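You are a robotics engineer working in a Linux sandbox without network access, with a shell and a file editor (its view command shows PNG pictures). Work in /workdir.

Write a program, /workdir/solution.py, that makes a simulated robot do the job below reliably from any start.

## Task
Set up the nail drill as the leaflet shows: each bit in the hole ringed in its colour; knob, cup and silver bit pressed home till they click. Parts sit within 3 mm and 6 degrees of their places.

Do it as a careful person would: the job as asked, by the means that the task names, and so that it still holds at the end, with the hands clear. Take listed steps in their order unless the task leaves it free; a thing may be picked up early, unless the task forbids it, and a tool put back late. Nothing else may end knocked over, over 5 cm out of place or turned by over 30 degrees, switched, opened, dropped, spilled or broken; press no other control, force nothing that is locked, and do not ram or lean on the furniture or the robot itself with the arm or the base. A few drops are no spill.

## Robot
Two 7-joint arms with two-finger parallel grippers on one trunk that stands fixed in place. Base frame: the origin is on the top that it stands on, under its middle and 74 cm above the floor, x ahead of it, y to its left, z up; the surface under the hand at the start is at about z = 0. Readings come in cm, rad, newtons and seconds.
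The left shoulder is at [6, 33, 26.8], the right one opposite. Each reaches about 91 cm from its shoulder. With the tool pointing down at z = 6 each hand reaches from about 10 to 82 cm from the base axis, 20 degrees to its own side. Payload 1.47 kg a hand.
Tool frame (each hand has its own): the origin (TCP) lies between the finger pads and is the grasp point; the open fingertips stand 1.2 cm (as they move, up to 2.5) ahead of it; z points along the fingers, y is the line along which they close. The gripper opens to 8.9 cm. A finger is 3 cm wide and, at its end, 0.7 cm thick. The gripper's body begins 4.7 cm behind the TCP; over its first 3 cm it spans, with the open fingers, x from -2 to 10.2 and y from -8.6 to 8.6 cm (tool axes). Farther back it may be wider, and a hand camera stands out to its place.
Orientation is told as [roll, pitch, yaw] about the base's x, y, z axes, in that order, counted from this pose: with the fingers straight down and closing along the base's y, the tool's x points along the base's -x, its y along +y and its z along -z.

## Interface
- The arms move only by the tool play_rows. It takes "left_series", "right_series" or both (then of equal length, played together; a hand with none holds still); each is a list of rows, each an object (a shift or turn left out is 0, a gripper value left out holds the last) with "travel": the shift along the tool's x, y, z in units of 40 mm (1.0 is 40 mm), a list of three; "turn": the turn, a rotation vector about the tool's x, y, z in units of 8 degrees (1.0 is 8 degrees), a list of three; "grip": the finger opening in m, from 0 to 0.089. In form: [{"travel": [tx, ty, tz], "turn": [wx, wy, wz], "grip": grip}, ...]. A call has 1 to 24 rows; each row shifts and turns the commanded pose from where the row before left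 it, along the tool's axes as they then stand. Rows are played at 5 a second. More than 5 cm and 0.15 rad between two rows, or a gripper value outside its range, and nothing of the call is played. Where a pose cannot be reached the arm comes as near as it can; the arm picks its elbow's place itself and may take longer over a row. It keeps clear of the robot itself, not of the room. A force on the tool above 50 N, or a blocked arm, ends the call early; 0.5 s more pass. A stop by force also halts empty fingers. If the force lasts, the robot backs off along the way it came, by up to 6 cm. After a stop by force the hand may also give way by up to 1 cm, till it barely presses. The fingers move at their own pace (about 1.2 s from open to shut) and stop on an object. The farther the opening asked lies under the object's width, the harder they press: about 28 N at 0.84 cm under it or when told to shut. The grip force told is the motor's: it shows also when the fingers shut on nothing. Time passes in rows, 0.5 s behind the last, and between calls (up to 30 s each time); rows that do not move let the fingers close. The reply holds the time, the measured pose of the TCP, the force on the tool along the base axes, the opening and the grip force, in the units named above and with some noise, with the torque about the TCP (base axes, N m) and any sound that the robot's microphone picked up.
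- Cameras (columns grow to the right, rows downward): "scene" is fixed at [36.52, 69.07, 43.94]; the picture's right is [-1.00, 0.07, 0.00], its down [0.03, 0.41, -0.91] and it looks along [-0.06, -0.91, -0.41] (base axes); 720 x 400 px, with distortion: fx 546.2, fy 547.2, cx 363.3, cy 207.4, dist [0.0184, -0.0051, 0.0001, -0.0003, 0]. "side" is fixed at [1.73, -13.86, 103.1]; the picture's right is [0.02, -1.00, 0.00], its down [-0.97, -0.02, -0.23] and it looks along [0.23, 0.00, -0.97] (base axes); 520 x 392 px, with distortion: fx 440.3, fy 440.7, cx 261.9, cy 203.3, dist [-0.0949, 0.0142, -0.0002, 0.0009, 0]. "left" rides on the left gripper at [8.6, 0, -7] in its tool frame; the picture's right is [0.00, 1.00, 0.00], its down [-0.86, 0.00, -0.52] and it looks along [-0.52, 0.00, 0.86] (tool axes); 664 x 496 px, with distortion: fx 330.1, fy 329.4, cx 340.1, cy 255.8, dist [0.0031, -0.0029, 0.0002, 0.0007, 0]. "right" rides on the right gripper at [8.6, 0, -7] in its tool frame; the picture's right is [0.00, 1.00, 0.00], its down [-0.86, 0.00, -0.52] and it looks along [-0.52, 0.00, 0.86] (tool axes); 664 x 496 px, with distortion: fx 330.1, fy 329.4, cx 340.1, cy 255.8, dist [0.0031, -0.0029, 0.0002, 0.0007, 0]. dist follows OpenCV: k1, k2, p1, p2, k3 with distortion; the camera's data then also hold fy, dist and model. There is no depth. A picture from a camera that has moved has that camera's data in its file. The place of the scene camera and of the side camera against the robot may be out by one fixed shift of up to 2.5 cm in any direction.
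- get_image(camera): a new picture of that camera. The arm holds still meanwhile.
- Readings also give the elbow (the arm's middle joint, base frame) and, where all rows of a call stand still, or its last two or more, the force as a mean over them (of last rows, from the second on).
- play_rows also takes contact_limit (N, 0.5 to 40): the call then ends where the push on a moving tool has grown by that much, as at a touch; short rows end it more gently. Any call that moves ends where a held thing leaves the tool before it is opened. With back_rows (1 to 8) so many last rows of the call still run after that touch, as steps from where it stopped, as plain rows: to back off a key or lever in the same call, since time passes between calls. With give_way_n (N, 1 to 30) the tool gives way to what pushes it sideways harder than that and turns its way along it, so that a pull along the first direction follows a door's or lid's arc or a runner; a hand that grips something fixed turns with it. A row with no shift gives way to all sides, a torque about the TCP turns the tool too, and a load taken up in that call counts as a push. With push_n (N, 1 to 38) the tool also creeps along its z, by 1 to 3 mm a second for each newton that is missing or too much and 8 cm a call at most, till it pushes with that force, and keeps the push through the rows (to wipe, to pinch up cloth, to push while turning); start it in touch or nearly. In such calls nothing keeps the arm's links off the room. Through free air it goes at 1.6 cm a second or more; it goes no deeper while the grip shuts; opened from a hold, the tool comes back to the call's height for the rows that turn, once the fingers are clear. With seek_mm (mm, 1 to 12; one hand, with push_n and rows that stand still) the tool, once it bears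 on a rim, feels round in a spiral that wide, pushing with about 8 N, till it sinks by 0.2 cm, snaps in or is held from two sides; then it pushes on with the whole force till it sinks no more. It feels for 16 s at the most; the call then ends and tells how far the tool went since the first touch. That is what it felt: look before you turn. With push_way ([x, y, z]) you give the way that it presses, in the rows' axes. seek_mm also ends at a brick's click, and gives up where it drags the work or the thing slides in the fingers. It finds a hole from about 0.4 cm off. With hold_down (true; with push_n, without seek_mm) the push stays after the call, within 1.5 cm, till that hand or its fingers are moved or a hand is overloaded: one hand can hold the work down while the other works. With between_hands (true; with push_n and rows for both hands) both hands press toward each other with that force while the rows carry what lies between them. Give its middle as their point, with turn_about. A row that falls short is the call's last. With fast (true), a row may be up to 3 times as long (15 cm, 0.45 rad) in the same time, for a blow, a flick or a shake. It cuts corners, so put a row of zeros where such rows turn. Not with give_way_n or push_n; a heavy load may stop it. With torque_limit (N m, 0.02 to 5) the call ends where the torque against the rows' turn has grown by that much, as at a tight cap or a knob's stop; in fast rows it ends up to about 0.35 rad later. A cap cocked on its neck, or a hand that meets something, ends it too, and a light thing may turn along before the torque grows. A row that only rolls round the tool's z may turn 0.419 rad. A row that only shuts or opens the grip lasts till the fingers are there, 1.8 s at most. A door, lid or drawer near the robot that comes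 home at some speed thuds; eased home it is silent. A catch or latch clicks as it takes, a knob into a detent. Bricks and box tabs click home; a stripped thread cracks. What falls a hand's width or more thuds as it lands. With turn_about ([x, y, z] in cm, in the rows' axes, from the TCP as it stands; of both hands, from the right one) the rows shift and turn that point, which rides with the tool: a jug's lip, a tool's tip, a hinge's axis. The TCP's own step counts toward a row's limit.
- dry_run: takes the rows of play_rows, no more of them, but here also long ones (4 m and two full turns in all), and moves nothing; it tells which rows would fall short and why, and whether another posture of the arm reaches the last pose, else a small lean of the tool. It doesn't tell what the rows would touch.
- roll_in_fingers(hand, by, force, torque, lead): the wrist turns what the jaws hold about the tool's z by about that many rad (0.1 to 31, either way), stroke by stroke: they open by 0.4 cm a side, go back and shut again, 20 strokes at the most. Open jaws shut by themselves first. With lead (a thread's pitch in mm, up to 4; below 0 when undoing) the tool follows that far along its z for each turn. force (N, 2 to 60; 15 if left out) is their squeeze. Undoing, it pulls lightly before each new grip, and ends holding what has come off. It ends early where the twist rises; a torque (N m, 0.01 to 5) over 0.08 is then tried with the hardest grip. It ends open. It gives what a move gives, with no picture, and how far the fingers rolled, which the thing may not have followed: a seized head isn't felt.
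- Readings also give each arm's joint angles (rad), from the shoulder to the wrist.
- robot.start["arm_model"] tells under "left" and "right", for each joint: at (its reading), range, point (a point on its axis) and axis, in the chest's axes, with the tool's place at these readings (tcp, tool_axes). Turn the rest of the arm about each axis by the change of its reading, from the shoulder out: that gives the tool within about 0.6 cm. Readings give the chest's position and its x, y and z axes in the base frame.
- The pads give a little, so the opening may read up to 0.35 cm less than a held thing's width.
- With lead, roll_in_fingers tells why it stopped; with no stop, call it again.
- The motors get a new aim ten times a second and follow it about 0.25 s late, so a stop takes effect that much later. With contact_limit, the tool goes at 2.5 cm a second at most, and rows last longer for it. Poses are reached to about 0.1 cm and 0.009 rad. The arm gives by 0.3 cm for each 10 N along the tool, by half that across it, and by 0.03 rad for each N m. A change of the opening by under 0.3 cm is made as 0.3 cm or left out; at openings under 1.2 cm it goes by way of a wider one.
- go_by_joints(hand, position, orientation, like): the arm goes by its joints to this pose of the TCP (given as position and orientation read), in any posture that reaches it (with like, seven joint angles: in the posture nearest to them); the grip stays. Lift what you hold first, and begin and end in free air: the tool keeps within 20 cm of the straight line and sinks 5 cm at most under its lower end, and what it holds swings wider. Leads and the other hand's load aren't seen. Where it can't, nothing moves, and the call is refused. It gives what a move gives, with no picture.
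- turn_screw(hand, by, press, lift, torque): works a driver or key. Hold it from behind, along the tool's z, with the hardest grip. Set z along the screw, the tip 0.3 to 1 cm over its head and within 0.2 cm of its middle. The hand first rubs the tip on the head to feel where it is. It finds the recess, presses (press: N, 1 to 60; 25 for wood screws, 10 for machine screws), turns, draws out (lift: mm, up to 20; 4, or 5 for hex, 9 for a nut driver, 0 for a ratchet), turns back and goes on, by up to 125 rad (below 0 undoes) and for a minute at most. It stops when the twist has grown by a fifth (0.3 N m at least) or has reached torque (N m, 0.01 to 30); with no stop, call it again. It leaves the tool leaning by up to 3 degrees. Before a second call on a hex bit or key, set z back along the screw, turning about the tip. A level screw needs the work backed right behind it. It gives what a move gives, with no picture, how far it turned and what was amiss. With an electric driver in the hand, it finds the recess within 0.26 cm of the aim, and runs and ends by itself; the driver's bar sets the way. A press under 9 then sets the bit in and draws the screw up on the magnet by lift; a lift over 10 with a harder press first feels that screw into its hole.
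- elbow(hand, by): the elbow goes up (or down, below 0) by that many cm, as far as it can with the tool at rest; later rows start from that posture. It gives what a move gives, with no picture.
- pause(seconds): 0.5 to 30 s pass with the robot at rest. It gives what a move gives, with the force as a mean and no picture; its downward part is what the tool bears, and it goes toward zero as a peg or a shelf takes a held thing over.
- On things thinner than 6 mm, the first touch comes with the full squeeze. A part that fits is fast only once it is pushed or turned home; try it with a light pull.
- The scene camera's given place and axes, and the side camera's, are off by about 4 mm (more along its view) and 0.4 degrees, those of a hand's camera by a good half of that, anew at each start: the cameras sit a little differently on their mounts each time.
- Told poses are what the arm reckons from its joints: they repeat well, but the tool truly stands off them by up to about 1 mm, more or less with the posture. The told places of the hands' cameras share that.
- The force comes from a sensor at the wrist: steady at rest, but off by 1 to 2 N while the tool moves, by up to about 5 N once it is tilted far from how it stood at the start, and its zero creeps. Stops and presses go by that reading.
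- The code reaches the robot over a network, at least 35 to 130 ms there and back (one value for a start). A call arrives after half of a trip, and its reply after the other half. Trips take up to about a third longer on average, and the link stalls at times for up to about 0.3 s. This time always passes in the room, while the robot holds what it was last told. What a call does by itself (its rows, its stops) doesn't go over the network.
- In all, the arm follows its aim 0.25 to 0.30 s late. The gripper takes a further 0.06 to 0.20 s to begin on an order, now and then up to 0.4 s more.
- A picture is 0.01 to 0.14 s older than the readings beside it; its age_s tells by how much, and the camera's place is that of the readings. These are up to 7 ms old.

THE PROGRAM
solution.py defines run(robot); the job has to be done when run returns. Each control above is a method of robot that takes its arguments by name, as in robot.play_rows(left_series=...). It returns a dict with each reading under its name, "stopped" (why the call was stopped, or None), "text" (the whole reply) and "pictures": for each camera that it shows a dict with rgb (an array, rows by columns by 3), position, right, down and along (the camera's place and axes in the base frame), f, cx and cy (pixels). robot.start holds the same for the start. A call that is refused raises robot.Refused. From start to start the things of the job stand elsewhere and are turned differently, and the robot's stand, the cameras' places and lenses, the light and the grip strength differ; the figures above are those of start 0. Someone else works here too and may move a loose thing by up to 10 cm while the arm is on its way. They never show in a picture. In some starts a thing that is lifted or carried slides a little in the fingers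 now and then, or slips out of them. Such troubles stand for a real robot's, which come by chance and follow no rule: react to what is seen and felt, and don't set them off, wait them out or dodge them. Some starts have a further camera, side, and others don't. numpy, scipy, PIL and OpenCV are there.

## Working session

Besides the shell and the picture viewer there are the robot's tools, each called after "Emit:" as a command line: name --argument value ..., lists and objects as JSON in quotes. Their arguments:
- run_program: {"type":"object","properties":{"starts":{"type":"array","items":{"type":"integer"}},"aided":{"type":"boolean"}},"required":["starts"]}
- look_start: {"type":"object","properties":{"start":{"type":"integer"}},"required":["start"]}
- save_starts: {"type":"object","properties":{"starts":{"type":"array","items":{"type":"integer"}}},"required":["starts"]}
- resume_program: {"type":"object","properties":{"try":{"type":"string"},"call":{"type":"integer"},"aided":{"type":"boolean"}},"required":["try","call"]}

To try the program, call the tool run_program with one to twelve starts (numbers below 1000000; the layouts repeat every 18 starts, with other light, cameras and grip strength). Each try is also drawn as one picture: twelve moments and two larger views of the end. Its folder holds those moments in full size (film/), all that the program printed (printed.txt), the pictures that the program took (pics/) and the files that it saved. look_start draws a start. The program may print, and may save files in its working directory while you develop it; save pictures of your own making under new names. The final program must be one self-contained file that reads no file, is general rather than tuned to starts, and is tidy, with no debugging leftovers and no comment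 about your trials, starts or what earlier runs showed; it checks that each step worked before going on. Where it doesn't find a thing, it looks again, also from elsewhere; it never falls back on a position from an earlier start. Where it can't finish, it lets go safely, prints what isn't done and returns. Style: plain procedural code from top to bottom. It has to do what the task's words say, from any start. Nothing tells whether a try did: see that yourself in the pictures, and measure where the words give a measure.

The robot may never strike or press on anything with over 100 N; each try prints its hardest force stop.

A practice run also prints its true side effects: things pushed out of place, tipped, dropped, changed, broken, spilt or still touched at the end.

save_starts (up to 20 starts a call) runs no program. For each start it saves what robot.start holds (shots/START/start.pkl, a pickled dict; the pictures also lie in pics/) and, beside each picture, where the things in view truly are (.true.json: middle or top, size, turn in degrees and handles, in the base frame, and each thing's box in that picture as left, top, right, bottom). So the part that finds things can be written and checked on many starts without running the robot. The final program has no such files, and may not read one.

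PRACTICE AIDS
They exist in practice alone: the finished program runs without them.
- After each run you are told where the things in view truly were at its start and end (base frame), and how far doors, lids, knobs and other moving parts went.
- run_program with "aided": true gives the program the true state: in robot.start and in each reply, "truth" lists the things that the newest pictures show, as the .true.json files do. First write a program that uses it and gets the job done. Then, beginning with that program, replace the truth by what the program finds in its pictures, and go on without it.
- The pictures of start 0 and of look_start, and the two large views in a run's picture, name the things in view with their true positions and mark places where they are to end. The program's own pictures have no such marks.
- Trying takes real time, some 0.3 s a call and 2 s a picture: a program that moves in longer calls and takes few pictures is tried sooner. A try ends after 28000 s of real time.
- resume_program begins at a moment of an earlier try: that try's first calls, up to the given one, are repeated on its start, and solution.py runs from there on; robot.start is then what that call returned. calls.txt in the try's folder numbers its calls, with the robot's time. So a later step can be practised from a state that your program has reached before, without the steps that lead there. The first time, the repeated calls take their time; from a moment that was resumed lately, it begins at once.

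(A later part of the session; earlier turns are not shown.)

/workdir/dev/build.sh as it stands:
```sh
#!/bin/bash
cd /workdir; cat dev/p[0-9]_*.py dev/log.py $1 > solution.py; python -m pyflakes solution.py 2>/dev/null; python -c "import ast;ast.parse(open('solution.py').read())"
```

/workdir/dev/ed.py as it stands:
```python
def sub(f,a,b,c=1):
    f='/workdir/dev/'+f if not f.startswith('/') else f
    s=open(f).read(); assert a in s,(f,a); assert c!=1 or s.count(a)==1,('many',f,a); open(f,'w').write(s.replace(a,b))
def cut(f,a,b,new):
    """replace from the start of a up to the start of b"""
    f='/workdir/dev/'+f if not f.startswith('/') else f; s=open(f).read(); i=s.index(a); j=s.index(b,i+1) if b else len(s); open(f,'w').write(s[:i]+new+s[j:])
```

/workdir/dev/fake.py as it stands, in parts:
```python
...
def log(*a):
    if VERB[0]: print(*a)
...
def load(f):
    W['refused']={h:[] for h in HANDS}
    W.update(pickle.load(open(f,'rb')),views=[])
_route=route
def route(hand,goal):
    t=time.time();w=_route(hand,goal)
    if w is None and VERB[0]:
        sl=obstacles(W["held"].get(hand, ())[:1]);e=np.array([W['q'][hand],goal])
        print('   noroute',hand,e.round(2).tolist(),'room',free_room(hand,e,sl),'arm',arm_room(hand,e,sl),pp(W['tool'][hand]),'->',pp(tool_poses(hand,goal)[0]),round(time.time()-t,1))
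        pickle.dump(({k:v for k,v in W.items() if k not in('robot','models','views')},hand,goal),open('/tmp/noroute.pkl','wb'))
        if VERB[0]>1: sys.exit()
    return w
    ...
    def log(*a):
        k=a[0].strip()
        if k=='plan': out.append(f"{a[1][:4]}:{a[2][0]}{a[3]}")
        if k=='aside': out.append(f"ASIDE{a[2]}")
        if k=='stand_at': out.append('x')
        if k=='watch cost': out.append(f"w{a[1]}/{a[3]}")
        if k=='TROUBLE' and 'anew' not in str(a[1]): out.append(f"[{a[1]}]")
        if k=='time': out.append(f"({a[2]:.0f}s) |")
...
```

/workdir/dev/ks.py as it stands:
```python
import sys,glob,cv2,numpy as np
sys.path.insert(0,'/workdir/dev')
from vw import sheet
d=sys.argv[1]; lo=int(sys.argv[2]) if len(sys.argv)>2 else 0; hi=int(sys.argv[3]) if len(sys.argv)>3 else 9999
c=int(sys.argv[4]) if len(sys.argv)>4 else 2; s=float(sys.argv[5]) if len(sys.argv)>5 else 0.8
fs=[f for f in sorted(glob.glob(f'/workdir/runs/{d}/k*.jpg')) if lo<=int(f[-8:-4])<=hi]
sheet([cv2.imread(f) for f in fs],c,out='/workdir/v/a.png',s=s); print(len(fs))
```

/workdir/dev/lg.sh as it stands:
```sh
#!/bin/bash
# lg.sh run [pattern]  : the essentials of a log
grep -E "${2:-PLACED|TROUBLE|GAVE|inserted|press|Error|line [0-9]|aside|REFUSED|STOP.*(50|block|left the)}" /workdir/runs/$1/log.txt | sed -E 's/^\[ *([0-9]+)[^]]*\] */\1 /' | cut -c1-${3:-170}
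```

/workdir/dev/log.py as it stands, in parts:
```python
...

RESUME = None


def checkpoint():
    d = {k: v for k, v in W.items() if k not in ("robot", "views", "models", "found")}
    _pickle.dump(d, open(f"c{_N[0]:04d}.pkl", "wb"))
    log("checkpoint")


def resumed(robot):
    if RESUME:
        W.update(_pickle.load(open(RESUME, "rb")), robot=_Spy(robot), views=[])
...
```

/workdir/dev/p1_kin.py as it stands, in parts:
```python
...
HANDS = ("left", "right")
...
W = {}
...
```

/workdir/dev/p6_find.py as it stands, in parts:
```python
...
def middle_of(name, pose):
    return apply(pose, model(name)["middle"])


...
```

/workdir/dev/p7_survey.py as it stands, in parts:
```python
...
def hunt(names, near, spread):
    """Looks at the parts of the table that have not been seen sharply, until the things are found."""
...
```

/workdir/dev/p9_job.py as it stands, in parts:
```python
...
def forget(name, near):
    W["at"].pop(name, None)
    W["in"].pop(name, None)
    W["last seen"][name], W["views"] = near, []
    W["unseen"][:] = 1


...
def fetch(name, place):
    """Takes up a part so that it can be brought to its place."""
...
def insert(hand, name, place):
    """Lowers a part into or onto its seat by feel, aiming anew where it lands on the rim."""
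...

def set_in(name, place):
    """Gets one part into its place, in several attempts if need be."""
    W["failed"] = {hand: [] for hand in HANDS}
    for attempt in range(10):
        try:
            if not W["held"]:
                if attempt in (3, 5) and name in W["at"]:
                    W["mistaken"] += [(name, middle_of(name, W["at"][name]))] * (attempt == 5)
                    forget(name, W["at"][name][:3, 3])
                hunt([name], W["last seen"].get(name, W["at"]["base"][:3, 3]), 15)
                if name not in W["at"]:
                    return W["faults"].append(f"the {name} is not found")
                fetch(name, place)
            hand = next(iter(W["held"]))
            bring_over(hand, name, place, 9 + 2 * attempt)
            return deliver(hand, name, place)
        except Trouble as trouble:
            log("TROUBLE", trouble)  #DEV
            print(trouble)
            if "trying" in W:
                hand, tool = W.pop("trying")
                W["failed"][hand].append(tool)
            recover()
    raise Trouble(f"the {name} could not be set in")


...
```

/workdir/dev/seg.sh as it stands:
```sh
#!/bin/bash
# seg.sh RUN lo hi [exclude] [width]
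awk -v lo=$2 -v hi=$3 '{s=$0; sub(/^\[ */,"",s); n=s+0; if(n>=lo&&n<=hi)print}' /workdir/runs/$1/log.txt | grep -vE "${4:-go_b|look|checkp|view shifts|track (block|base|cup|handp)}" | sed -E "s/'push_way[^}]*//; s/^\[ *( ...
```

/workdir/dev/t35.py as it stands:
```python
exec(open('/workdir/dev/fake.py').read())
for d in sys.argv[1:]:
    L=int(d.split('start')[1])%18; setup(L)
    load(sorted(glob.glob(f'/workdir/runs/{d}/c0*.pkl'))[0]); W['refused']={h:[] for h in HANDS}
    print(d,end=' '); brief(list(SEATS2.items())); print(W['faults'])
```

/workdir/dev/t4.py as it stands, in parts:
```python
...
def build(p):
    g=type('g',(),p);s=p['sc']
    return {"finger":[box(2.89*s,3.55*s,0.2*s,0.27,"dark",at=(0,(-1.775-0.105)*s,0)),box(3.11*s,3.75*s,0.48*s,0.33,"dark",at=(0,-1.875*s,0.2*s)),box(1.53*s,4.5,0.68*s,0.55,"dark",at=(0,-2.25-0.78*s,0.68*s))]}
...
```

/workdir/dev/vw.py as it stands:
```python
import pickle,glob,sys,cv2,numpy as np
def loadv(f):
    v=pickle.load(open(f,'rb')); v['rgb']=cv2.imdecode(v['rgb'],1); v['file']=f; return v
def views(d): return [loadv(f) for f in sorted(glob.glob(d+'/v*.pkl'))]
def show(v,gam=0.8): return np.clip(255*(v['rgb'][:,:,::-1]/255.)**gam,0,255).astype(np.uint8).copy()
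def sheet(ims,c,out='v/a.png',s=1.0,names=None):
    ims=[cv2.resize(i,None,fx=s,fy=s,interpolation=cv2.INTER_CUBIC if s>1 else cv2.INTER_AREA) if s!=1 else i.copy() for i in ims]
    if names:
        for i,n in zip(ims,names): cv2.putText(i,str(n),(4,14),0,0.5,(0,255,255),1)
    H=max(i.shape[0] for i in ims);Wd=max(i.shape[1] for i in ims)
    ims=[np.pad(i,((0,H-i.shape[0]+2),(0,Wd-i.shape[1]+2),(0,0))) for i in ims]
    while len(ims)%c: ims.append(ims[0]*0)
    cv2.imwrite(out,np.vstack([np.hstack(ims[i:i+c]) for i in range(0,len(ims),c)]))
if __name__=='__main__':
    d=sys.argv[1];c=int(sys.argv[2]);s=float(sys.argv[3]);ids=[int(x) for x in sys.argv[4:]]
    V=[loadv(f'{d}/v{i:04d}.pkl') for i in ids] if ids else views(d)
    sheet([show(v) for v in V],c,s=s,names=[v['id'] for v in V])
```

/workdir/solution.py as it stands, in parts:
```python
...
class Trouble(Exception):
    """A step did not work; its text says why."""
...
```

```bash
cd /workdir && grep -n "mistaken" dev/p*.py && python - <<'EOF'
import sys; sys.path.insert(0,'dev')
from ed import *
cut('p9_job.py','def set_in','            hand = next(iter','''def locate(name, doubted):
    """Looks for a part unless its place is known; where that is doubted, first anywhere else."""
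    if doubted and name in W["at"]:
        W["mistaken"] = [(name, middle_of(name, W["at"][name]))]
        forget(name, W["mistaken"][0][1])
    hunt([name], W["last seen"].get(name, W["at"]["base"][:3, 3]), 15)
    if name not in W["at"] and W["mistaken"]:
        forget(name, W["mistaken"].pop()[1])
        locate(name, False)
    return name in W["at"]


def set_in(name, place):
    """Gets one part into its place, in several attempts if need be."""
    W["failed"], W["mistaken"] = {hand: [] for hand in HANDS}, []
    for attempt in range(12):
        try:
            if not W["held"]:
                if attempt == 4 and name in W["at"]:
                    forget(name, W["at"][name][:3, 3])
                if not locate(name, attempt == 7):
                    return W["faults"].append(f"the {name} is not found")
                fetch(name, place)
''')
EOF
cat dev/p6_find.py | sed -n 150,337p
```

```text
dev/p4_cam.py:99:    W.update(robot=robot, tool={}, q={}, width={}, clicks=0, faults=[], mistaken=[], held={}, at={}, walls=[], dice=np.random.default_rng(0))
dev/p6_find.py:327:                if all(one != name or np.linalg.norm(spot - middle_of(name, pose)) > 2.5 for one, spot in W["mistaken"]):
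dev/p9_job.py:423:                    W["mistaken"] += [(name, middle_of(name, W["at"][name]))] * (attempt == 5)
        poses.append(shifted(pose, (-middle[0], -middle[1], lift - lowest)))
    return poses


def spin(poses, centres, angles):
    """Poses turned about upright axes through the centres."""
    turn = np.tile(np.eye(4), (len(angles), 1, 1))
    turn[:, :3, :3] = rot(angles[:, None] * Z)
    return shifted(turn @ shifted(poses, -centres), centres)


def best_pose_at(view, name, rest, seed, usable):
    """A random search for the pose that best explains the picture around a pixel of the thing's key colour."""
    shape, dice = model(name), W["dice"]
    faces = probes(name)[0]
    keyed = apply(rest, shape["centre"][faces[shape["colour"][faces] == KEYS[kind(name)]]])
    count = int(np.clip(60 * shape["reach"], 100, 700))
    anchors = keyed[dice.integers(len(keyed), size=count)]
    places = on_level(view, np.tile(seed, (count, 1)), anchors[:, 2])
    poses = shifted(spin(np.tile(rest, (count, 1, 1)), anchors, dice.uniform(0, 2 * np.pi, count)), places - anchors)
    shift, turn = 0.25 * shape["reach"] ** 0.7, 0.25
    for count in range(7):
        if count in (3, 5) and name in RACKED:
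            head = np.tile(apply(poses[0], keyed.mean(0)), (90, 1))
            poses = np.concatenate([poses, spin(np.tile(poses[0], (90, 1, 1)), head, np.arange(90) * np.pi / 45)])
        score, seen = agreement(view, name, poses, usable)
        best = np.argsort(-score * np.minimum(seen + 0.4, 1))[:12]
        poses = poses[np.r_[best, best[dice.integers(1 + dice.integers(12, size=120))]]]
        noise = dice.normal(0, 1, (len(poses), 3)) * (np.arange(len(poses)) >= 12)[:, None]
        poses = shifted(spin(poses, apply(poses, [shape["middle"]])[:, 0], noise[:, 2] * turn), noise * (shift, shift, 0))
        shift, turn = 0.65 * shift, 0.65 * turn
    return poses[0], score[best[0]]


def scale_at(view, point):
    """Pixels to the centimetre at a point."""
    return view["focal"][0] / max(3.0, (point - view["camera"][:3, 3]) @ view["camera"][:3, 2])


def middle_of(name, pose):
    return apply(pose, model(name)["middle"])


def judge(views, name, pose, skip, among=False):
    """How well a pose agrees with the colours of each picture, and how well each shows it."""
    scores, weights, middle = np.zeros(len(views)), np.zeros(len(views)), middle_of(name, pose)
    others = occluders(skip) if among else None
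    for i, view in enumerate(views):
        scale = scale_at(view, middle)
        if np.all(np.abs(project(view, middle) - view["centre"]) < view["centre"] + 0.5 * scale * model(name)["reach"]):
            score, seen = agreement(view, name, pose[None], open_pixels(view, skip), others)
            scores[i], weights[i] = score[0], seen[0] ** 2 * (scale / 8) ** 3
    return scores, weights


def rest_under(handpiece):
    return frame(apply(handpiece, Z * 4.6) * (1, 1, 0), Z * np.arctan2(handpiece[1, 2], handpiece[0, 2]))


def is_on_rest(handpiece):
    return 1.5 < handpiece[2, 3] < 2.5


def rest_seen(views, handpiece):
    """How clearly the grey rest shows on either side of the lying handpiece."""
    strips = apply(rest_under(handpiece), [(x, y, 0.6) for x in np.linspace(-3.4, 3.4, 9) for y in (-1.7, 1.7)])
    grey, shown = 0.05, 0.1
    for view in views:
        pixels = project(view, strips)
        weight = sample(open_pixels(view, ("handpiece", "rest")), pixels) * ~hidden(view, strips, slabs_of("handpiece", handpiece))
        grey, shown = grey + weight @ sample(likeness(view, "grey"), pixels), shown + weight.sum()
    return grey / shown


def centred_on_wood(views, rack):
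    """The rack moved along its length to where its top covers most of the wood that the pictures show."""
    along = np.arange(-25, 25.1, 0.25)
    top, wood = apply(rack, [(x, y, RACK_TOP) for x in along for y in (-1.2, 0, 1.2)]), np.zeros(3 * len(along))
    for view in views:
        wood += sample((likeness(view, "wood") - 0.3) * open_pixels(view, ["rack"] + RACKED), project(view, top))
    covered = np.convolve(wood.reshape(-1, 3).sum(1), np.ones(105), "same") - 0.2 * np.abs(along)
    return rack @ frame(X * along[covered[48:-48].argmax() + 48])


def weigh(views, name, pose, skip, among=False, slack=ON_TOP, axes=None, tries=1):
    """A pose bettered by its edges, and a score for how well it explains the pictures."""
    weights = judge(views, name, pose, skip, among)[1]
    best = [views[i] for i in np.argsort(-weights)[:3] if weights[i] > 0.2 * weights.max()]
    span = int(np.clip(0.5 * scale_at(best[0], pose[:3, 3]), 5, 12)) if best else 5
    found, start = [], centred_on_wood(best, pose) if name == "rack" else pose
    for _ in range(tries):
        fitted, borne, _ = fit(best, name, start, slack, axes, others=occluders(skip), spans=(span, 4, 3, 2))
        scores, weights = judge(views, name, fitted, skip, among)
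        found.append((scores @ weights / (weights.sum() + 0.1) * (0.2 + 0.8 * borne), fitted))
        score, pose = max(found, key=lambda one: one[0])
        if borne > 0.8 and pose is fitted or score < 0.1:
            break
        x, y, yaw = W["dice"].normal(0, (0.25, 0.25, 0.06))
        start = shifted(spin(pose[None], middle_of(name, pose)[None], np.array([yaw]))[0], (x, y, 0))
    if name == "handpiece" and best:
        grey = rest_seen(best, pose)
        score *= 0.3 + min(grey, 0.75) if is_on_rest(pose) else 0.9 - 0.7 * grey
    W["borne"] = borne  #DEV
    return score, pose


def reversed_pose(name, pose):
    """The thing in the same place with its ends swapped."""
    return spin(pose[None], middle_of(name, pose)[None], np.array([np.pi]))[0]


def on_table(view, pose, name, usable):
    """Whether the picture shows table all round a thing."""
    angles = np.arange(40) * 2.4
    spread = np.linspace(1.0, 4.0, 40) + model(name)["reach"]
    ring = middle_of(name, pose) * (1, 1, 0) + spread[:, None] * np.c_[np.cos(angles), np.sin(angles), 0 * angles]
    weight = sample(usable, project(view, ring))
    return weight @ sample(likeness(view, "table"), project(view, ring)) > 0.2 * weight.sum()


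def guesses_on_top(view, name, skip, near, radius, top=None):
    """Poses of a thing that rests on the table or on the top of another, one for each patch of its key colour."""
    level = W["at"][top][2, 3] + TOPS[top] if top else 0.0
    shape, usable = model(name), open_pixels(view, skip + (("base", top) if top else ()))
    ground = on_level(view, np.dstack(np.meshgrid(*[np.arange(0.0, n, 2) for n in usable.shape[::-1]])), level + 1)
    size = np.ptp(shape["centre"][shape["colour"] == KEYS[kind(name)]], axis=0).min().clip(0.8, 6)
    scale = scale_at(view, ground[len(ground) // 3, ground.shape[1] // 2])
    keyed = np.maximum(likeness(view, KEYS[kind(name)]), likeness(view, "knurl") if name == "knob" and name in W["last seen"] else 0)
    strength = cv2.GaussianBlur((keyed * usable)[::2, ::2], (0, 0), 0.1 * size * scale)
    strength *= (np.linalg.norm(ground[..., :2] - near[:2], axis=2) < radius + shape["reach"]) & within_reach(ground)
    strength *= strength > 0.25
    strength *= 0.1 + cv2.blur(likeness(view, "table")[::2, ::2], (int(scale * (1 + shape["reach"])) | 1,) * 2)
    if top:
        strength *= gaps(ground, slabs_of(top, W["at"][top])[:1]) < 1.1
    for _ in range(6):
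        row, column = np.unravel_index(strength.argmax(), strength.shape)
        if not strength[row, column]:
            return
        strength *= np.linalg.norm(ground - ground[row, column], axis=2) > 0.5 + 0.7 * shape["reach"]
        for rest in resting_poses(name)[:None if name in W["last seen"] else 1]:
            pose, score = best_pose_at(view, name, shifted(rest, Z * level), 2.0 * np.array([column, row]), usable)
            if score > 0.15 if top else score > 0.25 and on_table(view, pose, name, usable):
                yield pose
                if name in ("base", "block") or is_lying(pose) and name not in RACKED:
                    yield reversed_pose(name, pose)


def search_rack(views, name, slots=RACK_SLOTS, least=0.33):
    """The pose of a part that stands in one of the rack's slots; None if it is not seen there."""
    found = [(least, None)]
    for x in slots:
        mouth = W["at"]["rack"] @ frame((x, 0, RACK_TOP))
        pose = shifted(mouth, -Z * RACK_DEPTH)
        taken = any(np.linalg.norm(one[:2, 3] - mouth[:2, 3]) < 1 for other, one in W["at"].items() if other != name)
        if not taken and judge(views, name, pose, (name,), True)[0].max() > least / 2:
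            found.append(weigh(views, name, pose, (name,), True, IN_HOLE, mouth))
    W["found"] = found  #DEV
    log("  rack", name, np.round([one[0] for one in found[1:]], 2))  #DEV
    return max(found, key=lambda one: one[0])[1]


def search(views, name, fresh=1, near=np.zeros(3), radius=np.inf, least=0.33, loyalty=1.08):
    """The pose of a thing that is looked for in the newest pictures and judged in all; None if it is not seen."""
    skip = (name,) + BENEATH.get(kind(name), ())
    found = [(least + 0.05 * (name == "silver bit" and name not in W["at"]), None)]
    if name in W["at"]:
        among = lowest_point(name, W["at"][name]) > 1.5
        known = [weigh(views, name, W["at"][name], skip, among, tries=14)]
        if name == "block" or is_lying(W["at"][name]) and name not in RACKED:
            known.append(weigh(views, name, reversed_pose(name, known[0][1]), skip, among, tries=3))
        found += [(loyalty * score, pose) for score, pose in known]
    lost = W["last seen"].get(name)
    tops = [top for top in TOPS if lost is not None and lost[2] > 4 and top in W["at"] and top != name
            and gaps(lost * (1, 1, 0), slabs_of("base", W["at"]["base"])) < 12]
    for view in views[-fresh:]:
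        for top in [None] + tops:
            for pose in guesses_on_top(view, name, skip, near, radius, top):
                if all(one != name or np.linalg.norm(spot - middle_of(name, pose)) > 2.5 for one, spot in W["mistaken"]):
                    score, pose = weigh(views, name, pose, skip, bool(top), tries=4 if np.isfinite(radius) or name in BENEATH else 1)
                    found.append((score - 0.08 * bool(top), pose))
    W["found"] = found  #DEV
    return max(found, key=lambda one: one[0])[1]


def within_reach(points):
    """Whether points lie within the arms' reach and on this side of the wall."""
    near = np.linalg.norm(np.abs(points[..., :2]) - (6, 33), axis=-1) < 95
    return near & (gaps(points, W["walls"]) > -2) if "leaflet" in W["at"] else near
```

```bash
cd /workdir && time python dev/t35.py 024_start56 024_start62 024_start59 024_start70 2>&1 | cut -c1-900
```

```text
024_start56 bloc:l2.8 w1.3/0.5 (1s) | red :l5.5 w3.7/1.9 (1s) | blue:l10.6 ASIDE4.9 blue:r3.0 w1.8/1.8 (11s) | gree:l1.3 w6.3/4.3 (1s) | yell:l1.2 w5.9/3.2 (1s) | pink:l2.3 w5.1/3.2 (1s) | whit:l2.1 w5.8/3.2 (1s) | oran:r0.3 w6.3/3.8 (2s) | purp:r1.5 w6.3/3.8 (2s) | oran:r0.1 w6.3/3.8 (2s) | purp:r1.5 w6.3/3.8 (2s) | hood:l2.0 w1.5/0.9 (1s) | knob:r0.2 w5.4/3.5 (4s) | brus:l2.6 w4.6/3.0 (2s) | cup:r3.0 ASIDE0.8 cup:r0.6 w3.3/1.8 (5s) | hand:r0.8 w1.0/0.7 (2s) | silv:l0.3 w2.4/2.3 (2s) |
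[]
024_start62 bloc:l3.5 w1.2/0.6 (1s) | red :r7.5 w3.5/1.9 (1s) | blue:l6.0 w4.1/1.9 (2s) | gree:r0.2 w6.2/4.3 (2s) | yell:r0.3 w6.5/3.1 (2s) | pink:r0.9 w5.3/3.3 (1s) | whit:r0.4 w6.7/3.3 (2s) | oran:l0.5 w6.1/3.8 (2s) | purp:l4.6 w2.3/1.5 (1s) | oran:l0.2 w5.9/3.8 (2s) | purp:r3.1 w5.8/3.6 (2s) | hood:l0.6 w1.5/1.5 (1s) | knob:l0.9 TypeError('route() takes 2 positional arguments but 3 were given')
[]
024_start59 bloc:r2.9 w3.4/1.1 (1s) | red :l3.1 w3.4/1.6 (2s) | blue:l6.2 ASIDE3.7 blue:r2.7 w1.7/1.7 (4s) | gree:l0.9 w6.3/4.3 (3s) | yell:l1.0 w6.3/3.2 (2s) | pink:r1.2 w5.3/3.3 (1s) | whit:r0.3 w6.3/3.3 (2s) | oran:r2.9 w6.2/3.5 (1s) | purp:l1.7 w6.4/3.8 (2s) | oran:l0.4 w6.1/3.8 (1s) | purp:l5.4 w5.0/3.1 (2s) | hood:l0.6 w1.3/1.3 (1s) | knob:l0.9 w5.8/3.4 (2s) | brus:r0.5 w4.8/3.1 (2s) | cup:r0.3 ASIDE2.0 cup:r1.9 w3.6/2.0 (4s) | hand:r1.1 w1.2/0.7 (2s) | silv:l1.2 w2.6/2.3 (2s) |
[]
024_start70 bloc:l0.8 w1.2/0.5 (1s) | red :l4.5 w3.6/1.6 (2s) | blue:r3.9 w3.5/1.6 (6s) | gree:r0.3 w6.2/4.3 (2s) | yell:l1.4 w6.5/3.2 (2s) | pink:r1.2 w5.3/3.3 (2s) | whit:r0.5 w5.4/3.3 (8s) | oran:l0.9 w6.3/3.8 (5s) | purp:r6.8 w5.0/3.0 (3s) | oran:r2.9 w6.5/3.3 (2s) | purp:l4.5 w4.9/3.2 (3s) | hood:r0.6 w1.6/1.5 (1s) | knob:l1.0 w5.7/3.5 (2s) | brus:r0.5 w5.5/3.1 (2s) | cup:r3.6 w3.9/1.7 (3s) | hand:r1.2 w0.7/0.5 (4s) | silv:r0.5 w3.1/2.3 (3s) |
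[]
real	2m29.557s
user	3m29.633s
sys	0m8.676s
```

```bash
cd /workdir && python - <<'EOF'
import sys; sys.path.insert(0,'dev')
from ed import *
sub('fake.py','''def route(hand,goal):
    t=time.time();w=_route(hand,goal)''','''def route(hand,goal,*a):
    t=time.time();w=_route(hand,goal,*a)''')
sub('log.py','''    log("checkpoint")
''','''    log("checkpoint")
    LEFT[0] -= 1
    if LEFT[0] < 0:
        raise Trouble("dev stop")
''')
sub('log.py','RESUME = None\n','RESUME = None\nLEFT = [99]\n')
EOF
cat > dev/res.sh <<'EOF'
#!/bin/bash
# res.sh rundir call [steps]
cd /workdir; dev/build.sh $4; printf "RESUME = '/workdir/runs/$1/c%04d.pkl'\nLEFT = [${3:-99}]\n" $2 >> solution.py; ls runs/$1/c$(printf %04d $2).pkl
EOF
grep -E "checkpoint|plan " runs/024_start56/log.txt | head -8 | cut -c1-100; dev/res.sh 024_start62 260 1
```

```text
[  31   58.3   133 cpu  39] checkpoint
[  31   58.3   133 cpu  39] plan block left 2.8 6.6 [-0.    0.    3.43] z[ 0.  0. -1.] yaw0.0
[  34   72.7   150 cpu  41] plan block left 2.2 6.6 [-0.    0.    3.43] z[ 0.  0. -1.] yaw0.0
[  58  102.4   205 cpu  45] checkpoint
[  62  109.6   213 cpu  46] plan red bit left 5.5 2.8 [-2.21  0.    3.3 ] z[ 0.96  0.   -0.28] yaw0.
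[  92  150.2   281 cpu  50] checkpoint
[  92  150.2   281 cpu  50] plan blue bit left 4.5 2.7 [-2.33  0.    2.59] z[0.79 0.   0.61] yaw180.
[ 108  179.7   317 cpu  51] plan blue bit left 8.9 2.7 [-2.33  0.    2.59] z[0.79 0.   0.61] yaw180.
runs/024_start62/c0260.pkl
```

Emit:
resume_program --try "024_start62" --call 260 --aided true

```text
start 62: the program ran to its end; ended at 565 s after 71 calls; force stops 0; side effects: drill sleeve2 on the floor; picture: runs/026_start62/film.png
truly, at the start (base frame, cm): bit block middle [9.2, -14.3, 1.7], turned -101.0 degrees; green bullet bit middle [35.5, 14.6, 3.0], turned 94.0 degrees; yellow barrel bit middle [34.9, 24.2, 2.8], turned 94.0 degrees; pink cone bit middle [35.9, 8.3, 2.8], turned 94.0 degrees; blue ball bit middle [25.5, 18.4, 0.4], turned -125.0 degrees; white flame bit middle [35.7, 11.5, 2.8], turned 94.0 degrees; red drum bit middle [25.9, 3.1, 0.6], turned 33.0 degrees; wire brush middle [36.1, 5.2, 3.7], turned 94.0 degrees; orange sanding sleeve middle [42.0, -0.2, 1.0], turned -64.0 degrees; orange sanding sleeve middle [24.5, -34.7, 1.0], turned 153.0 degrees; purple sanding sleeve middle [14.9, -28.6, 1.0], turned 72.0 degrees; purple sanding sleeve middle [26.8, -42.2, 1.0], turned 109.0 degrees; clear hood middle [48.6, 16.8, 2.8], turned 122.0 degrees; drill handpiece middle [46.2, -41.3, 1.8], turned -7.0 degrees; speed knob middle [45.8, -22.9, 0.9], turned 72.0 degrees; charging cup middle [43.6, -8.6, 1.8], turned 59.0 degrees
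truly, at the end (base frame, cm): bit block middle [32.6, -11.2, 6.1], turned -90.0 degrees; green bullet bit middle [34.0, -5.5, 7.3], turned 22.0 degrees; yellow barrel bit middle [34.1, -8.3, 7.1], turned 112.0 degrees; pink cone bit middle [34.0, -11.3, 7.1], turned 45.0 degrees; blue ball bit middle [29.9, -3.1, 5.3], turned 151.0 degrees; white flame bit middle [31.1, -8.4, 7.1], turned 89.0 degrees; red drum bit middle [31.0, -11.2, 6.8], turned 47.0 degrees; wire brush middle [36.2, 5.0, 3.7], turned 94.0 degrees; orange sanding sleeve middle [42.0, -0.2, 1.0], turned -64.0 degrees; orange sanding sleeve middle [34.1, -14.2, 7.4], turned -147.0 degrees; purple sanding sleeve middle [26.8, -42.2, 1.0], turned 109.0 degrees; clear hood middle [48.6, 16.8, 2.8], turned 122.0 degrees; drill handpiece middle [46.2, -41.3, 1.8], turned -7.0 degrees; speed knob middle [45.8, -22.9, 0.9], turned 72.0 degrees; charging cup middle [43.6, -8.6, 1.8], turned 59.0 degrees; silver carbide bit middle [35.4, 17.7, 2.7], turned 94.0 degrees
the right arm was stopped on its way: stopped (left hand): the held thing left the tool; the commanded pose is now the measured one
Not done: the purple sleeve 1 is not found; dev stop; the orange sleeve 2 is not set in; the purple sleeve 2 is not set in; the hood is not set in; the knob is not set in; the brush is not set in; the cup is not set in; the handpiece is not set in; the silver bit is not set in
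```

```bash
cd /workdir && dev/seg.sh 026_start62 260 285 "zzz" 210; dev/lg.sh 024_start62 "PLACED (blue|red|white)"; ls runs/026_start62 runs/026_start62/film | tr '\n' ' '
```

```text
260 checkpoint
260 plan purple sleeve 1 left 4.5 2.9 [-1.68  0.    3.21] z[ 0.38  0.   -0.93] yaw180.0
261 go_b r 0  [54.23, -46.13, 48.1] F [0.4, 0.1, -0.3] w 1.52 g 0.1  dq0.09 q[ 1.9 -0.4 -1.9  1.1 -0.   1.8 -0.8]  
262 play l 1  [33.97, -14.17, 14.35] F [-0.3, -0.1, -0.6] w 2.92 g 0.0   
263 go_b l 0  [33.94, -14.16, 21.36] F [-0.6, -0.4, -0.3] w 2.92 g 0.1  dq0.01 q[ 1.   0.3  0.1  1.8 -0.   1.1 -0.1]  
264 go_b l 0  [16.57, -25.86, 7.35] F [-0.4, -0.3, -0.7] w 2.92 g 0.2  dq0.03 q[1.3 0.5 0.  1.9 0.6 0.5 1.9]  
265 look left [ 16.61 -25.89   7.36] z[-0.21 -0.31 -0.93] yaw55.9
265 recheck purple sleeve 1 0.81 [ 14.74 -28.63  -0.  ] z[0. 0. 1.] yaw100.9 -> [ 14.82 -28.75  -0.  ] z[0. 0. 1.] yaw102.2
266 play l 1  [16.56, -26.28, 6.38] F [-0.7, -0.6, -0.1] w 2.92 g 0.0   
267 play l 10 {cl: 5} [15.71, -27.36, 3.16] F [-0.5, -0.3, -0.5] w 2.92 g 0.1   
267 pick landing [-0.06  0.   -0.05]
268 play l 1  [15.71, -27.38, 3.18] F [-0.1, -0.3, -0.1] w 1.28 g 25.7   
269 play l 6  [16.74, -25.94, 7.34] F [-0.5, -0.2, -0.5] w 1.28 g 26.1   
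270 go_b l 0  [17.82, -25.65, 10.9] F [-0.8, -0.1, -0.5] w 1.28 g 25.7  dq0.01 q[ 1.3  0.4 -0.   1.9  0.5  0.6  1.9]  
271 go_b l 0  [48.15, 17.1, 29.66] F [-0.3, -0.2, -0.7] w 1.28 g 26.3  dq0.01 q[ 0.3 -0.2 -0.   2.1  0.3  1.1  0.5]  
272 go_b l 0  [21.94, 50.03, 38.02] F [-0.2, 0.1, -0.7] w 1.0 g 1.6  dq0.00 q[-0.8 -0.8 -0.   2.3 -0.   1.7 -0.8]  
273 go_b r 0  [54.21, -46.1, 48.13] F [0.5, 0.3, -0.5] w 1.52 g 0.1  dq2.64 q[ 1.9 -0.4 -1.9  1.1 -0.   1.8 -0.8] STOP stopped (left hand): the held thing left the tool; the commanded pose is now the measured  
273 TROUBLE the right arm was stopped on its way: stopped (left hand): the held thing left the tool; the commanded pose is now the measured one
274 play l 1  [21.97, 50.03, 38.03] F [-0.3, -0.2, -0.4] w 0.0 g 20.0   ['heard: thud']
275 play l 1  [21.97, 50.04, 38.03] F [-0.2, -0.1, -0.4] w 2.88 g 0.0   
275 hunt ['purple sleeve 1'] [22.  46.   0.5]
276 go_b r 0  [22.01, -50.01, 38.06] F [0.3, 0.4, -0.2] w 1.52 g 0.0  dq0.01 q[-0.8 -0.8 -0.   2.3 -0.   1.7 -0.8]  
277 go_b l 0  [27.9, 40.5, 22.15] F [0.2, -0.1, -0.5] w 2.88 g 0.1  dq0.01 q[-0.1 -0.8 -0.   2.7 -0.2  1.4 -0.9]  
278 look left [27.88 40.49 22.16] z[-0.15  0.16 -0.98] yaw-44.9
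278 hunt ['purple sleeve 1'] [10.  52.   0.5]
279 go_b l 0  [12.54, 56.2, 20.44] F [-0.3, -0.6, -0.2] w 2.88 g 0.0  dq0.01 q[-1.2 -0.6 -0.   2.7 -0.1  1.3  0.9]  
280 look left [12.52 56.18 20.42] z[-0.18 -0.12 -0.98] yaw117.7
280 hunt ['purple sleeve 1'] [34.  36.   0.5]
281 go_b l 0  [33.67, 39.58, 20.7] F [-0.4, -0.3, -0.7] w 2.88 g 0.1  dq0.01 q[-0.3 -0.6  0.   2.6  0.1  1.1  1.2]  
282 look left [33.7  39.58 20.67] z[-0.01 -0.07 -1.  ] yaw90.4
282 hunt ['purple sleeve 1'] [12.  70.   0.5]
283 go_b l 0  [8.46, 69.7, 20.67] F [-0.2, -0.2, -0.6] w 2.88 g 0.2  dq0.03 q[-1.5 -0.3 -0.1  2.4  0.1  1.   1.6]  
284 look left [ 8.47 69.69 20.67] z[ 0.08  0.   -1.  ] yaw-180.0
284 hunt ['purple sleeve 1'] [50.  54.   0.5]
285 go_b l 0  [49.97, 57.48, 20.65] F [-0.2, 0.0, -0.4] w 2.88 g 0.0  dq0.02 q[-0.6  0.2  0.   1.9  0.1  1.1  1. ]  
90 PLACED red bit 0.81 [-0.01 -0.   -0.02] z[-0.01 -0.    1.  ] yaw67.5
121 PLACED blue bit 0.74 [ 0.01  0.03 -0.  ] z[0. 0. 1.] yaw0.4
228 PLACED white bit 0.76 [-0.01  0.02 -0.01] z[-0.  0.  1.] yaw-22.4
runs/026_start62: c0260.pkl c0331.pkl calls.txt film film.png log.txt pics printed.txt solution.py v0265.pkl v0278.pkl v0280.pkl v0282.pkl v0284.pkl v0286.pkl v0288.pkl v0291.pkl v0293.pkl v0296.pkl v0298.pkl v0301.pkl v0303.pkl v0305.pkl v0307.pkl v0309.pkl v0312.pkl v0316.pkl v0322.pkl v0328.pkl v0331.pkl  runs/026_start62/film: 00_66s.png 01_85s.png 02_110s.png 03_135s.png 04_166s.png 05_196s.png 06_241s.png 07_285s.png 08_336s.png 09_394s.png 10_488s.png 11_565s.png 
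```

View /workdir/runs/026_start62/film.png

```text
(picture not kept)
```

```bash
cd /workdir && cat > dev/tr.py <<'EOF'
import sys,glob,pickle,numpy as np
run,key=sys.argv[1],sys.argv[2]; last={}
for f in sorted(glob.glob(f'/workdir/runs/{run}/v*.pkl')):
    d=pickle.load(open(f,'rb'))
    for x in d.get('truth') or []:
        if key in x['name']:
            s=(np.array(x['centre']),x['tilt']); seen=last.setdefault(x['name'],[])
            if not any(np.abs(s[0]-p[0]).max()<0.25 and abs(s[1]-p[1])<8 for p in seen[-2:]):
                seen.append(s); print(d['id'],d['hand'],x['name'],x['centre'],'tilt',x['tilt'])
EOF
python dev/tr.py 024_start62 "blue" | tail -8; echo; python dev/tr.py 026_start62 "blue"; python dev/tr.py 026_start62 "purple"
```

```text
2 left blue ball bit [25.5, 18.4, 0.4] tilt 83
108 left blue ball bit [30.8, -5.5, 12.9] tilt 0
112 left blue ball bit [31.0, -5.4, 9.0] tilt 1
115 left blue ball bit [31.0, -5.5, 6.8] tilt 1

265 left blue ball bit [29.9, -3.1, 5.3] tilt 79
265 left purple sanding sleeve [14.9, -28.6, 1.0] tilt 0
265 left purple sanding sleeve [26.8, -42.2, 1.0] tilt 0
278 left purple sanding sleeve [66.0, 105.5, -73.3] tilt 90
```

```bash
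cd /workdir && python - <<'EOF'
import glob,pickle
for f in sorted(glob.glob('/workdir/runs/024_start62/v*.pkl')):
    d=pickle.load(open(f,'rb'))
    if 110<d['id']<300 or d['id']>570:
        print(d['id'],d['hand'][0],[(x['centre'],x['tilt']) for x in d.get('truth') or [] if 'blue' in x['name']],end='; ')
EOF
echo; python dev/ks.py 024_start62 240 265 2 0.9
```

```text
112 l [([31.0, -5.4, 9.0], 1)]; 113 r [([31.0, -5.4, 9.0], 1)]; 115 l [([31.0, -5.5, 6.8], 1)]; 116 r [([31.0, -5.5, 6.8], 1)]; 120 l [([31.1, -5.5, 6.8], 0)]; 121 r [([31.1, -5.5, 6.8], 0)]; 126 r [([31.1, -5.5, 6.8], 0)]; 134 r [([31.1, -5.5, 6.8], 0)]; 135 l [([31.1, -5.5, 6.8], 0)]; 138 r [([31.1, -5.5, 6.8], 0)]; 139 l [([31.1, -5.5, 6.8], 0)]; 141 r [([31.1, -5.5, 6.8], 0)]; 142 l [([31.1, -5.5, 6.8], 0)]; 146 r [([31.1, -5.5, 6.8], 0)]; 147 l [([31.1, -5.5, 6.8], 0)]; 151 r [([31.1, -5.5, 6.8], 0)]; 159 r [([31.1, -5.5, 6.8], 0)]; 160 l [([31.1, -5.5, 6.8], 0)]; 163 r [([31.1, -5.5, 6.8], 0)]; 164 l [([31.1, -5.5, 6.8], 0)]; 166 r [([31.1, -5.4, 6.8], 0)]; 167 l [([31.1, -5.4, 6.8], 0)]; 171 r [([31.1, -5.4, 6.8], 0)]; 172 l [([31.1, -5.4, 6.8], 0)]; 177 r [([31.1, -5.4, 6.8], 0)]; 186 r [([31.1, -5.4, 6.8], 0)]; 187 l [([31.1, -5.4, 6.8], 0)]; 190 r [([31.1, -5.4, 6.8], 0)]; 191 l [([31.1, -5.4, 6.8], 0)]; 193 r [([31.1, -5.4, 6.8], 0)]; 194 l [([31.1, -5.4, 6.8], 0)]; 198 r [([31.1, -5.4, 6.8], 0)]; 199 l [([31.1, -5.4, 6.8], 0)]; 204 r [([31.1, -5.4, 6.8], 0)]; 215 r [([31.1, -5.4, 6.8], 0)]; 216 l [([31.1, -5.4, 6.8], 0)]; 219 r [([31.1, -5.4, 6.8], 0)]; 220 l [([31.1, -5.4, 6.8], 0)]; 222 r [([31.1, -5.4, 6.8], 0)]; 223 l [([31.1, -5.4, 6.8], 0)]; 227 r [([31.1, -5.4, 6.8], 0)]; 228 l [([31.1, -5.4, 6.8], 0)]; 236 l [([31.1, -5.4, 6.8], 0)]; 247 l [([31.1, -5.4, 6.8], 0)]; 248 r [([31.1, -5.4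, 6.8], 0)]; 251 l [([31.1, -5.4, 6.8], 0)]; 252 r [([31.1, -5.4, 6.8], 0)]; 254 l [([31.1, -5.5, 6.8], 0)]; 255 r [([31.1, -5.5, 6.8], 0)]; 259 l [([31.1, -5.5, 6.8], 0)]; 260 r [([31.1, -5.5, 6.8], 0)]; 288 r [([31.1, -5.5, 6.8], 0)]; 571 r [([31.1, -5.7, 6.8], 0)]; 581 r [([31.1, -5.7, 6.8], 0)]; 582 l [([31.1, -5.7, 6.8], 0)]; 585 r [([31.1, -5.7, 6.8], 0)]; 586 l [([31.1, -5.7, 6.8], 0)]; 589 r [([31.1, -5.7, 6.8], 0)]; 590 l [([31.1, -5.7, 6.8], 0)]; 594 r [([31.1, -5.7, 6.8], 0)]; 595 l [([31.1, -5.7, 6.8], 0)]; 601 r [([31.1, -5.7, 6.8], 0)]; 611 l [([31.1, -5.7, 6.8], 0)]; 613 l [([31.1, -5.7, 6.8], 0)]; 616 l [([31.1, -5.7, 6.8], 0)]; 623 l [([31.1, -5.7, 6.8], 0)]; 624 r [([31.1, -5.7, 6.8], 0)]; 627 l [([31.1, -5.7, 6.8], 0)]; 628 r [([31.1, -5.7, 6.8], 0)]; 630 l [([31.1, -5.7, 6.8], 0)]; 631 r [([31.1, -5.7, 6.8], 0)]; 636 l [([31.1, -5.7, 6.8], 0)]; 637 r [([31.1, -5.7, 6.8], 0)]; 
4
```

View /workdir/v/a.png

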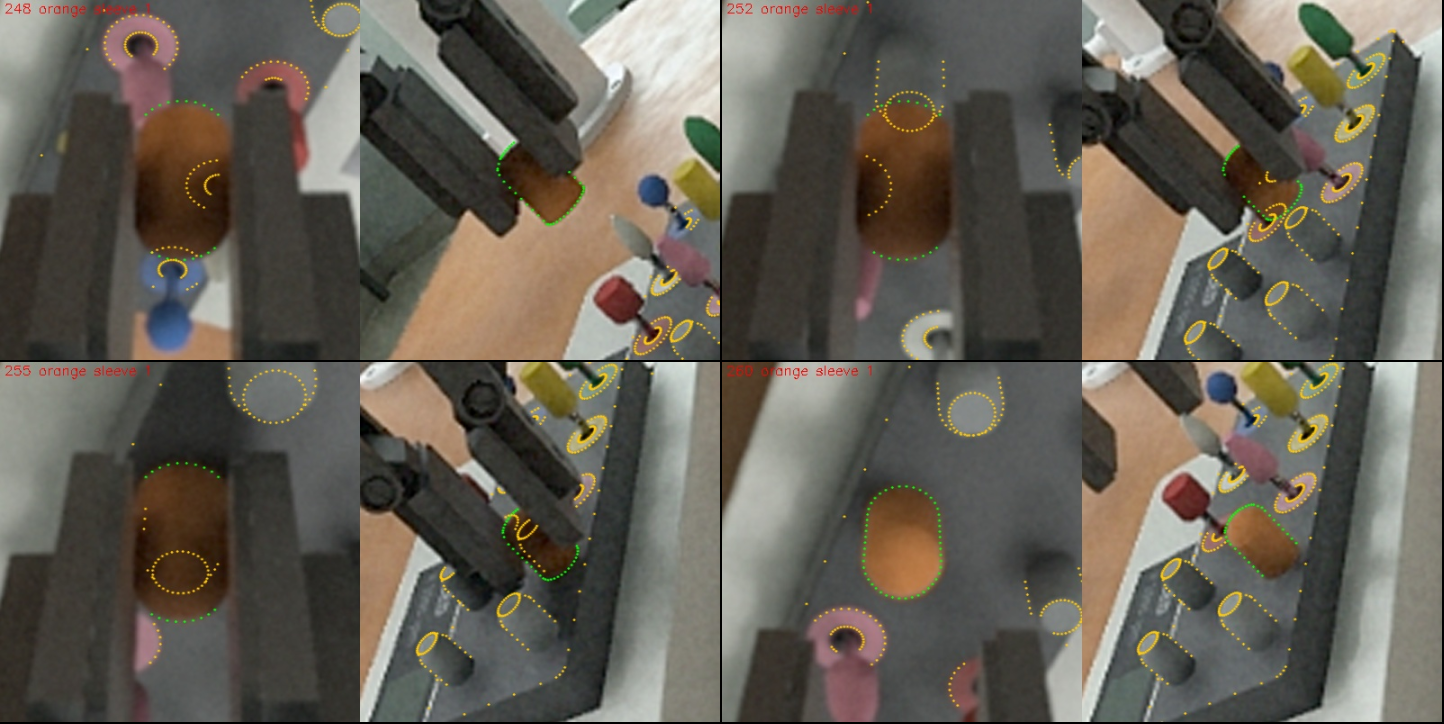

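```bash
cd /workdir && python - <<'EOF'
import cv2,numpy as np
ims=[]
for n in ('06_241s','08_336s','09_394s','10_488s'):
    im=cv2.imread(f'runs/026_start62/film/{n}.png'); h,w=im.shape[:2]
    c=im[int(h*0.55):int(h*0.85),int(w*0.47):int(w*0.7)]; c=cv2.resize(c,(700,int(700*c.shape[0]/c.shape[1])),interpolation=cv2.INTER_CUBIC); cv2.putText(c,n,(5,20),0,0.7,(0,0,255),2); ims.append(c)
cv2.imwrite('v/a.png',np.vstack([np.hstack(ims[:2]),np.hstack(ims[2:])]))
EOF
```

```text
(no output)
```

View /workdir/v/a.png

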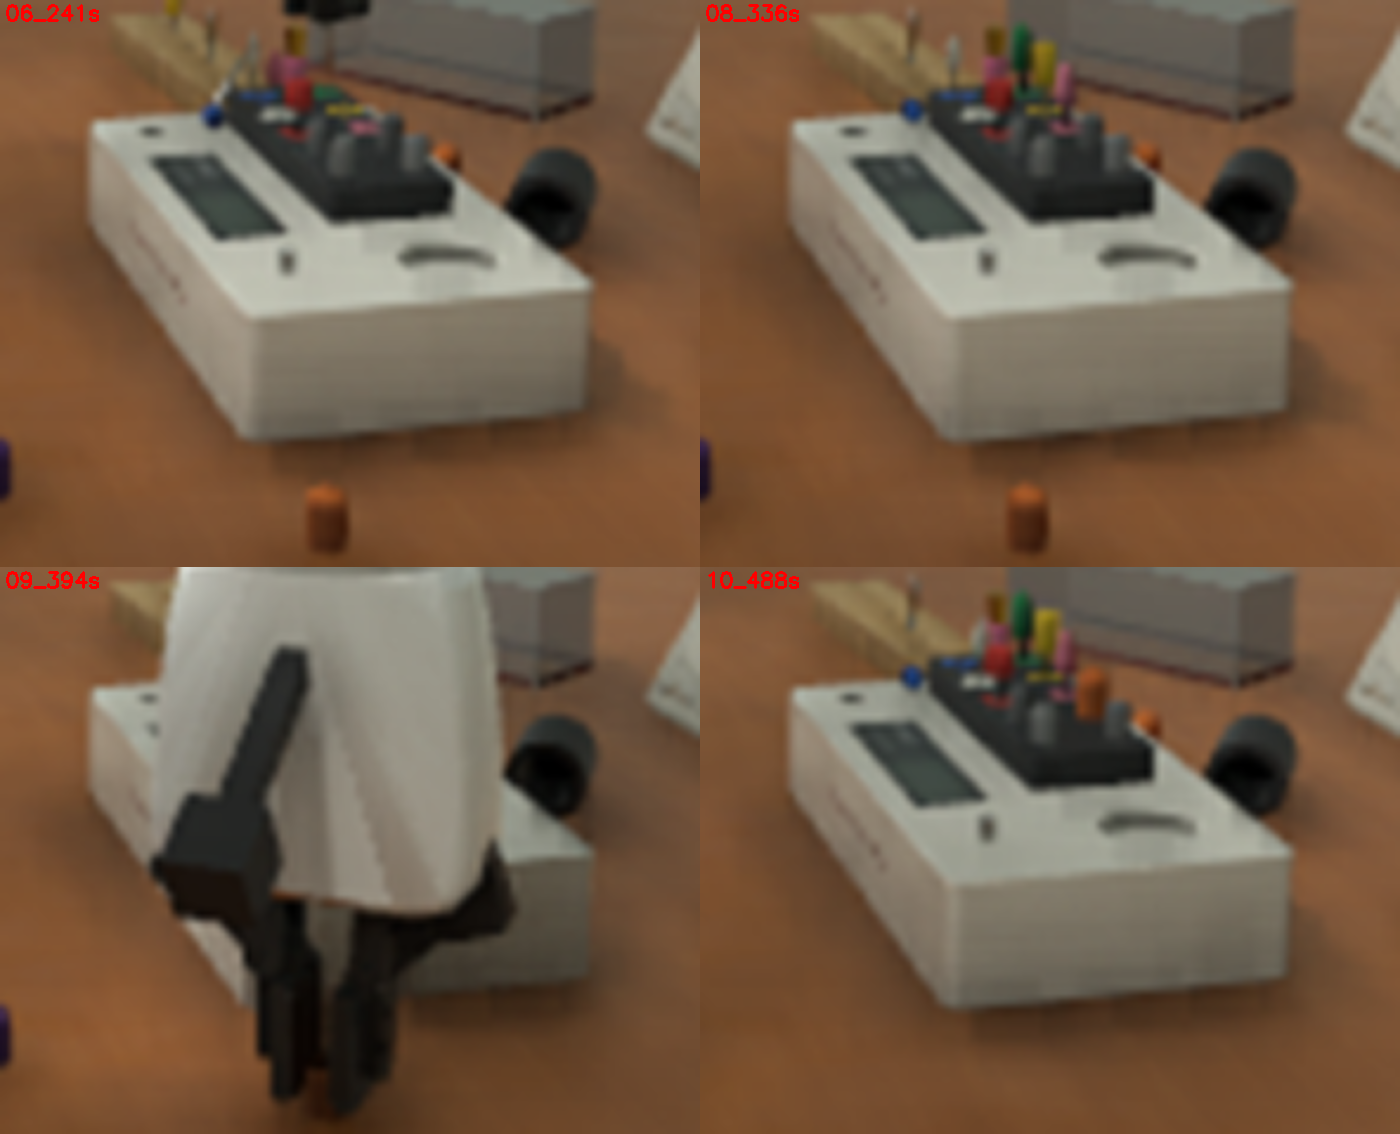

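```bash
cd /workdir && for r in runs/0{19,20,21,22,23,24}_*; do grep -H -B1 -E "STOP.*left the tool" $r/log.txt | sed -E 's/runs\///; s/\/log.txt.\[ *([0-9]+)[^]]*\] */ \1 /; s/F \[[^]]*\]//; s/STOP stopped/STOP/; s/the commanded.*//' | cut -c1-150; done; grep -h -E "left the fingers|has slid" runs/0{19,2?}_*/printed.txt | sort | uniq -c
```

```text
019_start6 601 play r 6  [38.83, 15.06, 10.33]  w 0.0 g 5.4   
019_start6 602 go_b r 0  [38.83, 15.05, 10.3]  w 0.0 g 23.2  dq2.55 q[0.9 0.5 0.  1.7 0.1 0.9 2.5] STOP (right hand): the held thing left the tool; 
--
019_start6 634 play l 6  [37.9, 15.59, 10.31]  w 0.68 g 27.3   
019_start6 635 go_b l 0  [40.94, 6.9, 14.38]  w 0.0 g 21.0  dq1.15 q[ 0.6 -0.   0.1  2.4 -0.   0.8 -0.3] STOP (left hand): the held thing left the too
020_start13 110 go_b l 0  [21.94, 49.98, 38.05]  w 1.13 g 28.2  dq0.01 q[-0.8 -0.8 -0.   2.3 -0.   1.7 -0.8]  
020_start13 111 go_b l 0  [47.66, 15.61, 37.82]  w 0.0 g 22.5  dq0.37 q[ 0.4 -0.5 -0.3  2.3  0.8  0.9  0.5] STOP (left hand): the held thing left the 
021_start36 29 play l 14  [25.7, -28.54, 7.42]  w 2.73 g 8.3   
021_start36 30 go_b l 0  [25.48, -28.97, 8.02]  w 2.79 g 1.1  dq1.56 q[-1.5 -1.4  1.8  1.   1.5  1.9  0.4] STOP (left hand): the held thing left the t
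023_start32 64 play l 6  [11.16, 55.7, 7.99]  w 5.0 g 27.2   
023_start32 65 go_b l 0  [11.16, 55.72, 15.0]  w 2.36 g 1.7  dq0.08 q[ 0.3 -0.9 -1.1  2.6  2.3 -1.2  2.4] STOP (left hand): the held thing left the to
023_start48 385 play l 1  [40.96, -23.43, 5.37]  w 5.72 g 27.7   
023_start48 386 play l 6  [40.98, -23.47, 9.82]  w 3.69 g 1.6  STOP in row 6 (left hand): the held thing left the tool; 
023_start48 386 TROUBLE stopped with the hood: stopped in row 6 (left hand): the held thing left the tool; 
023_start48 387 play l 1  [40.99, -23.48, 9.83]  w 0.0 g 1.6  STOP in row 1 (left hand): the held thing left the tool; 
--
023_start48 503 go_b l 0  [32.07, -7.9, 7.67]  w 3.56 g 28.3  dq0.01 q[ 1.2  0.4 -0.1  1.9 -0.1  1.1  2.7]  
023_start48 504 play l 20 {'contact_limit': 4} [31.99, -7.92, 4.86]  w 0.0 g 9.2  STOP in row 8 (left hand): the held thing left the tool; 
024_start62 604 play r 1  [35.4, 17.48, 5.79]  w 0.64 g 25.5   
024_start62 605 play r 6  [35.57, 17.25, 10.25]  w 0.0 g 21.0  STOP in row 6 (right hand): the held thing left the tool; 
      1 the blue bit has slid in the fingers
      1 the purple sleeve 2 has slid in the fingers
```

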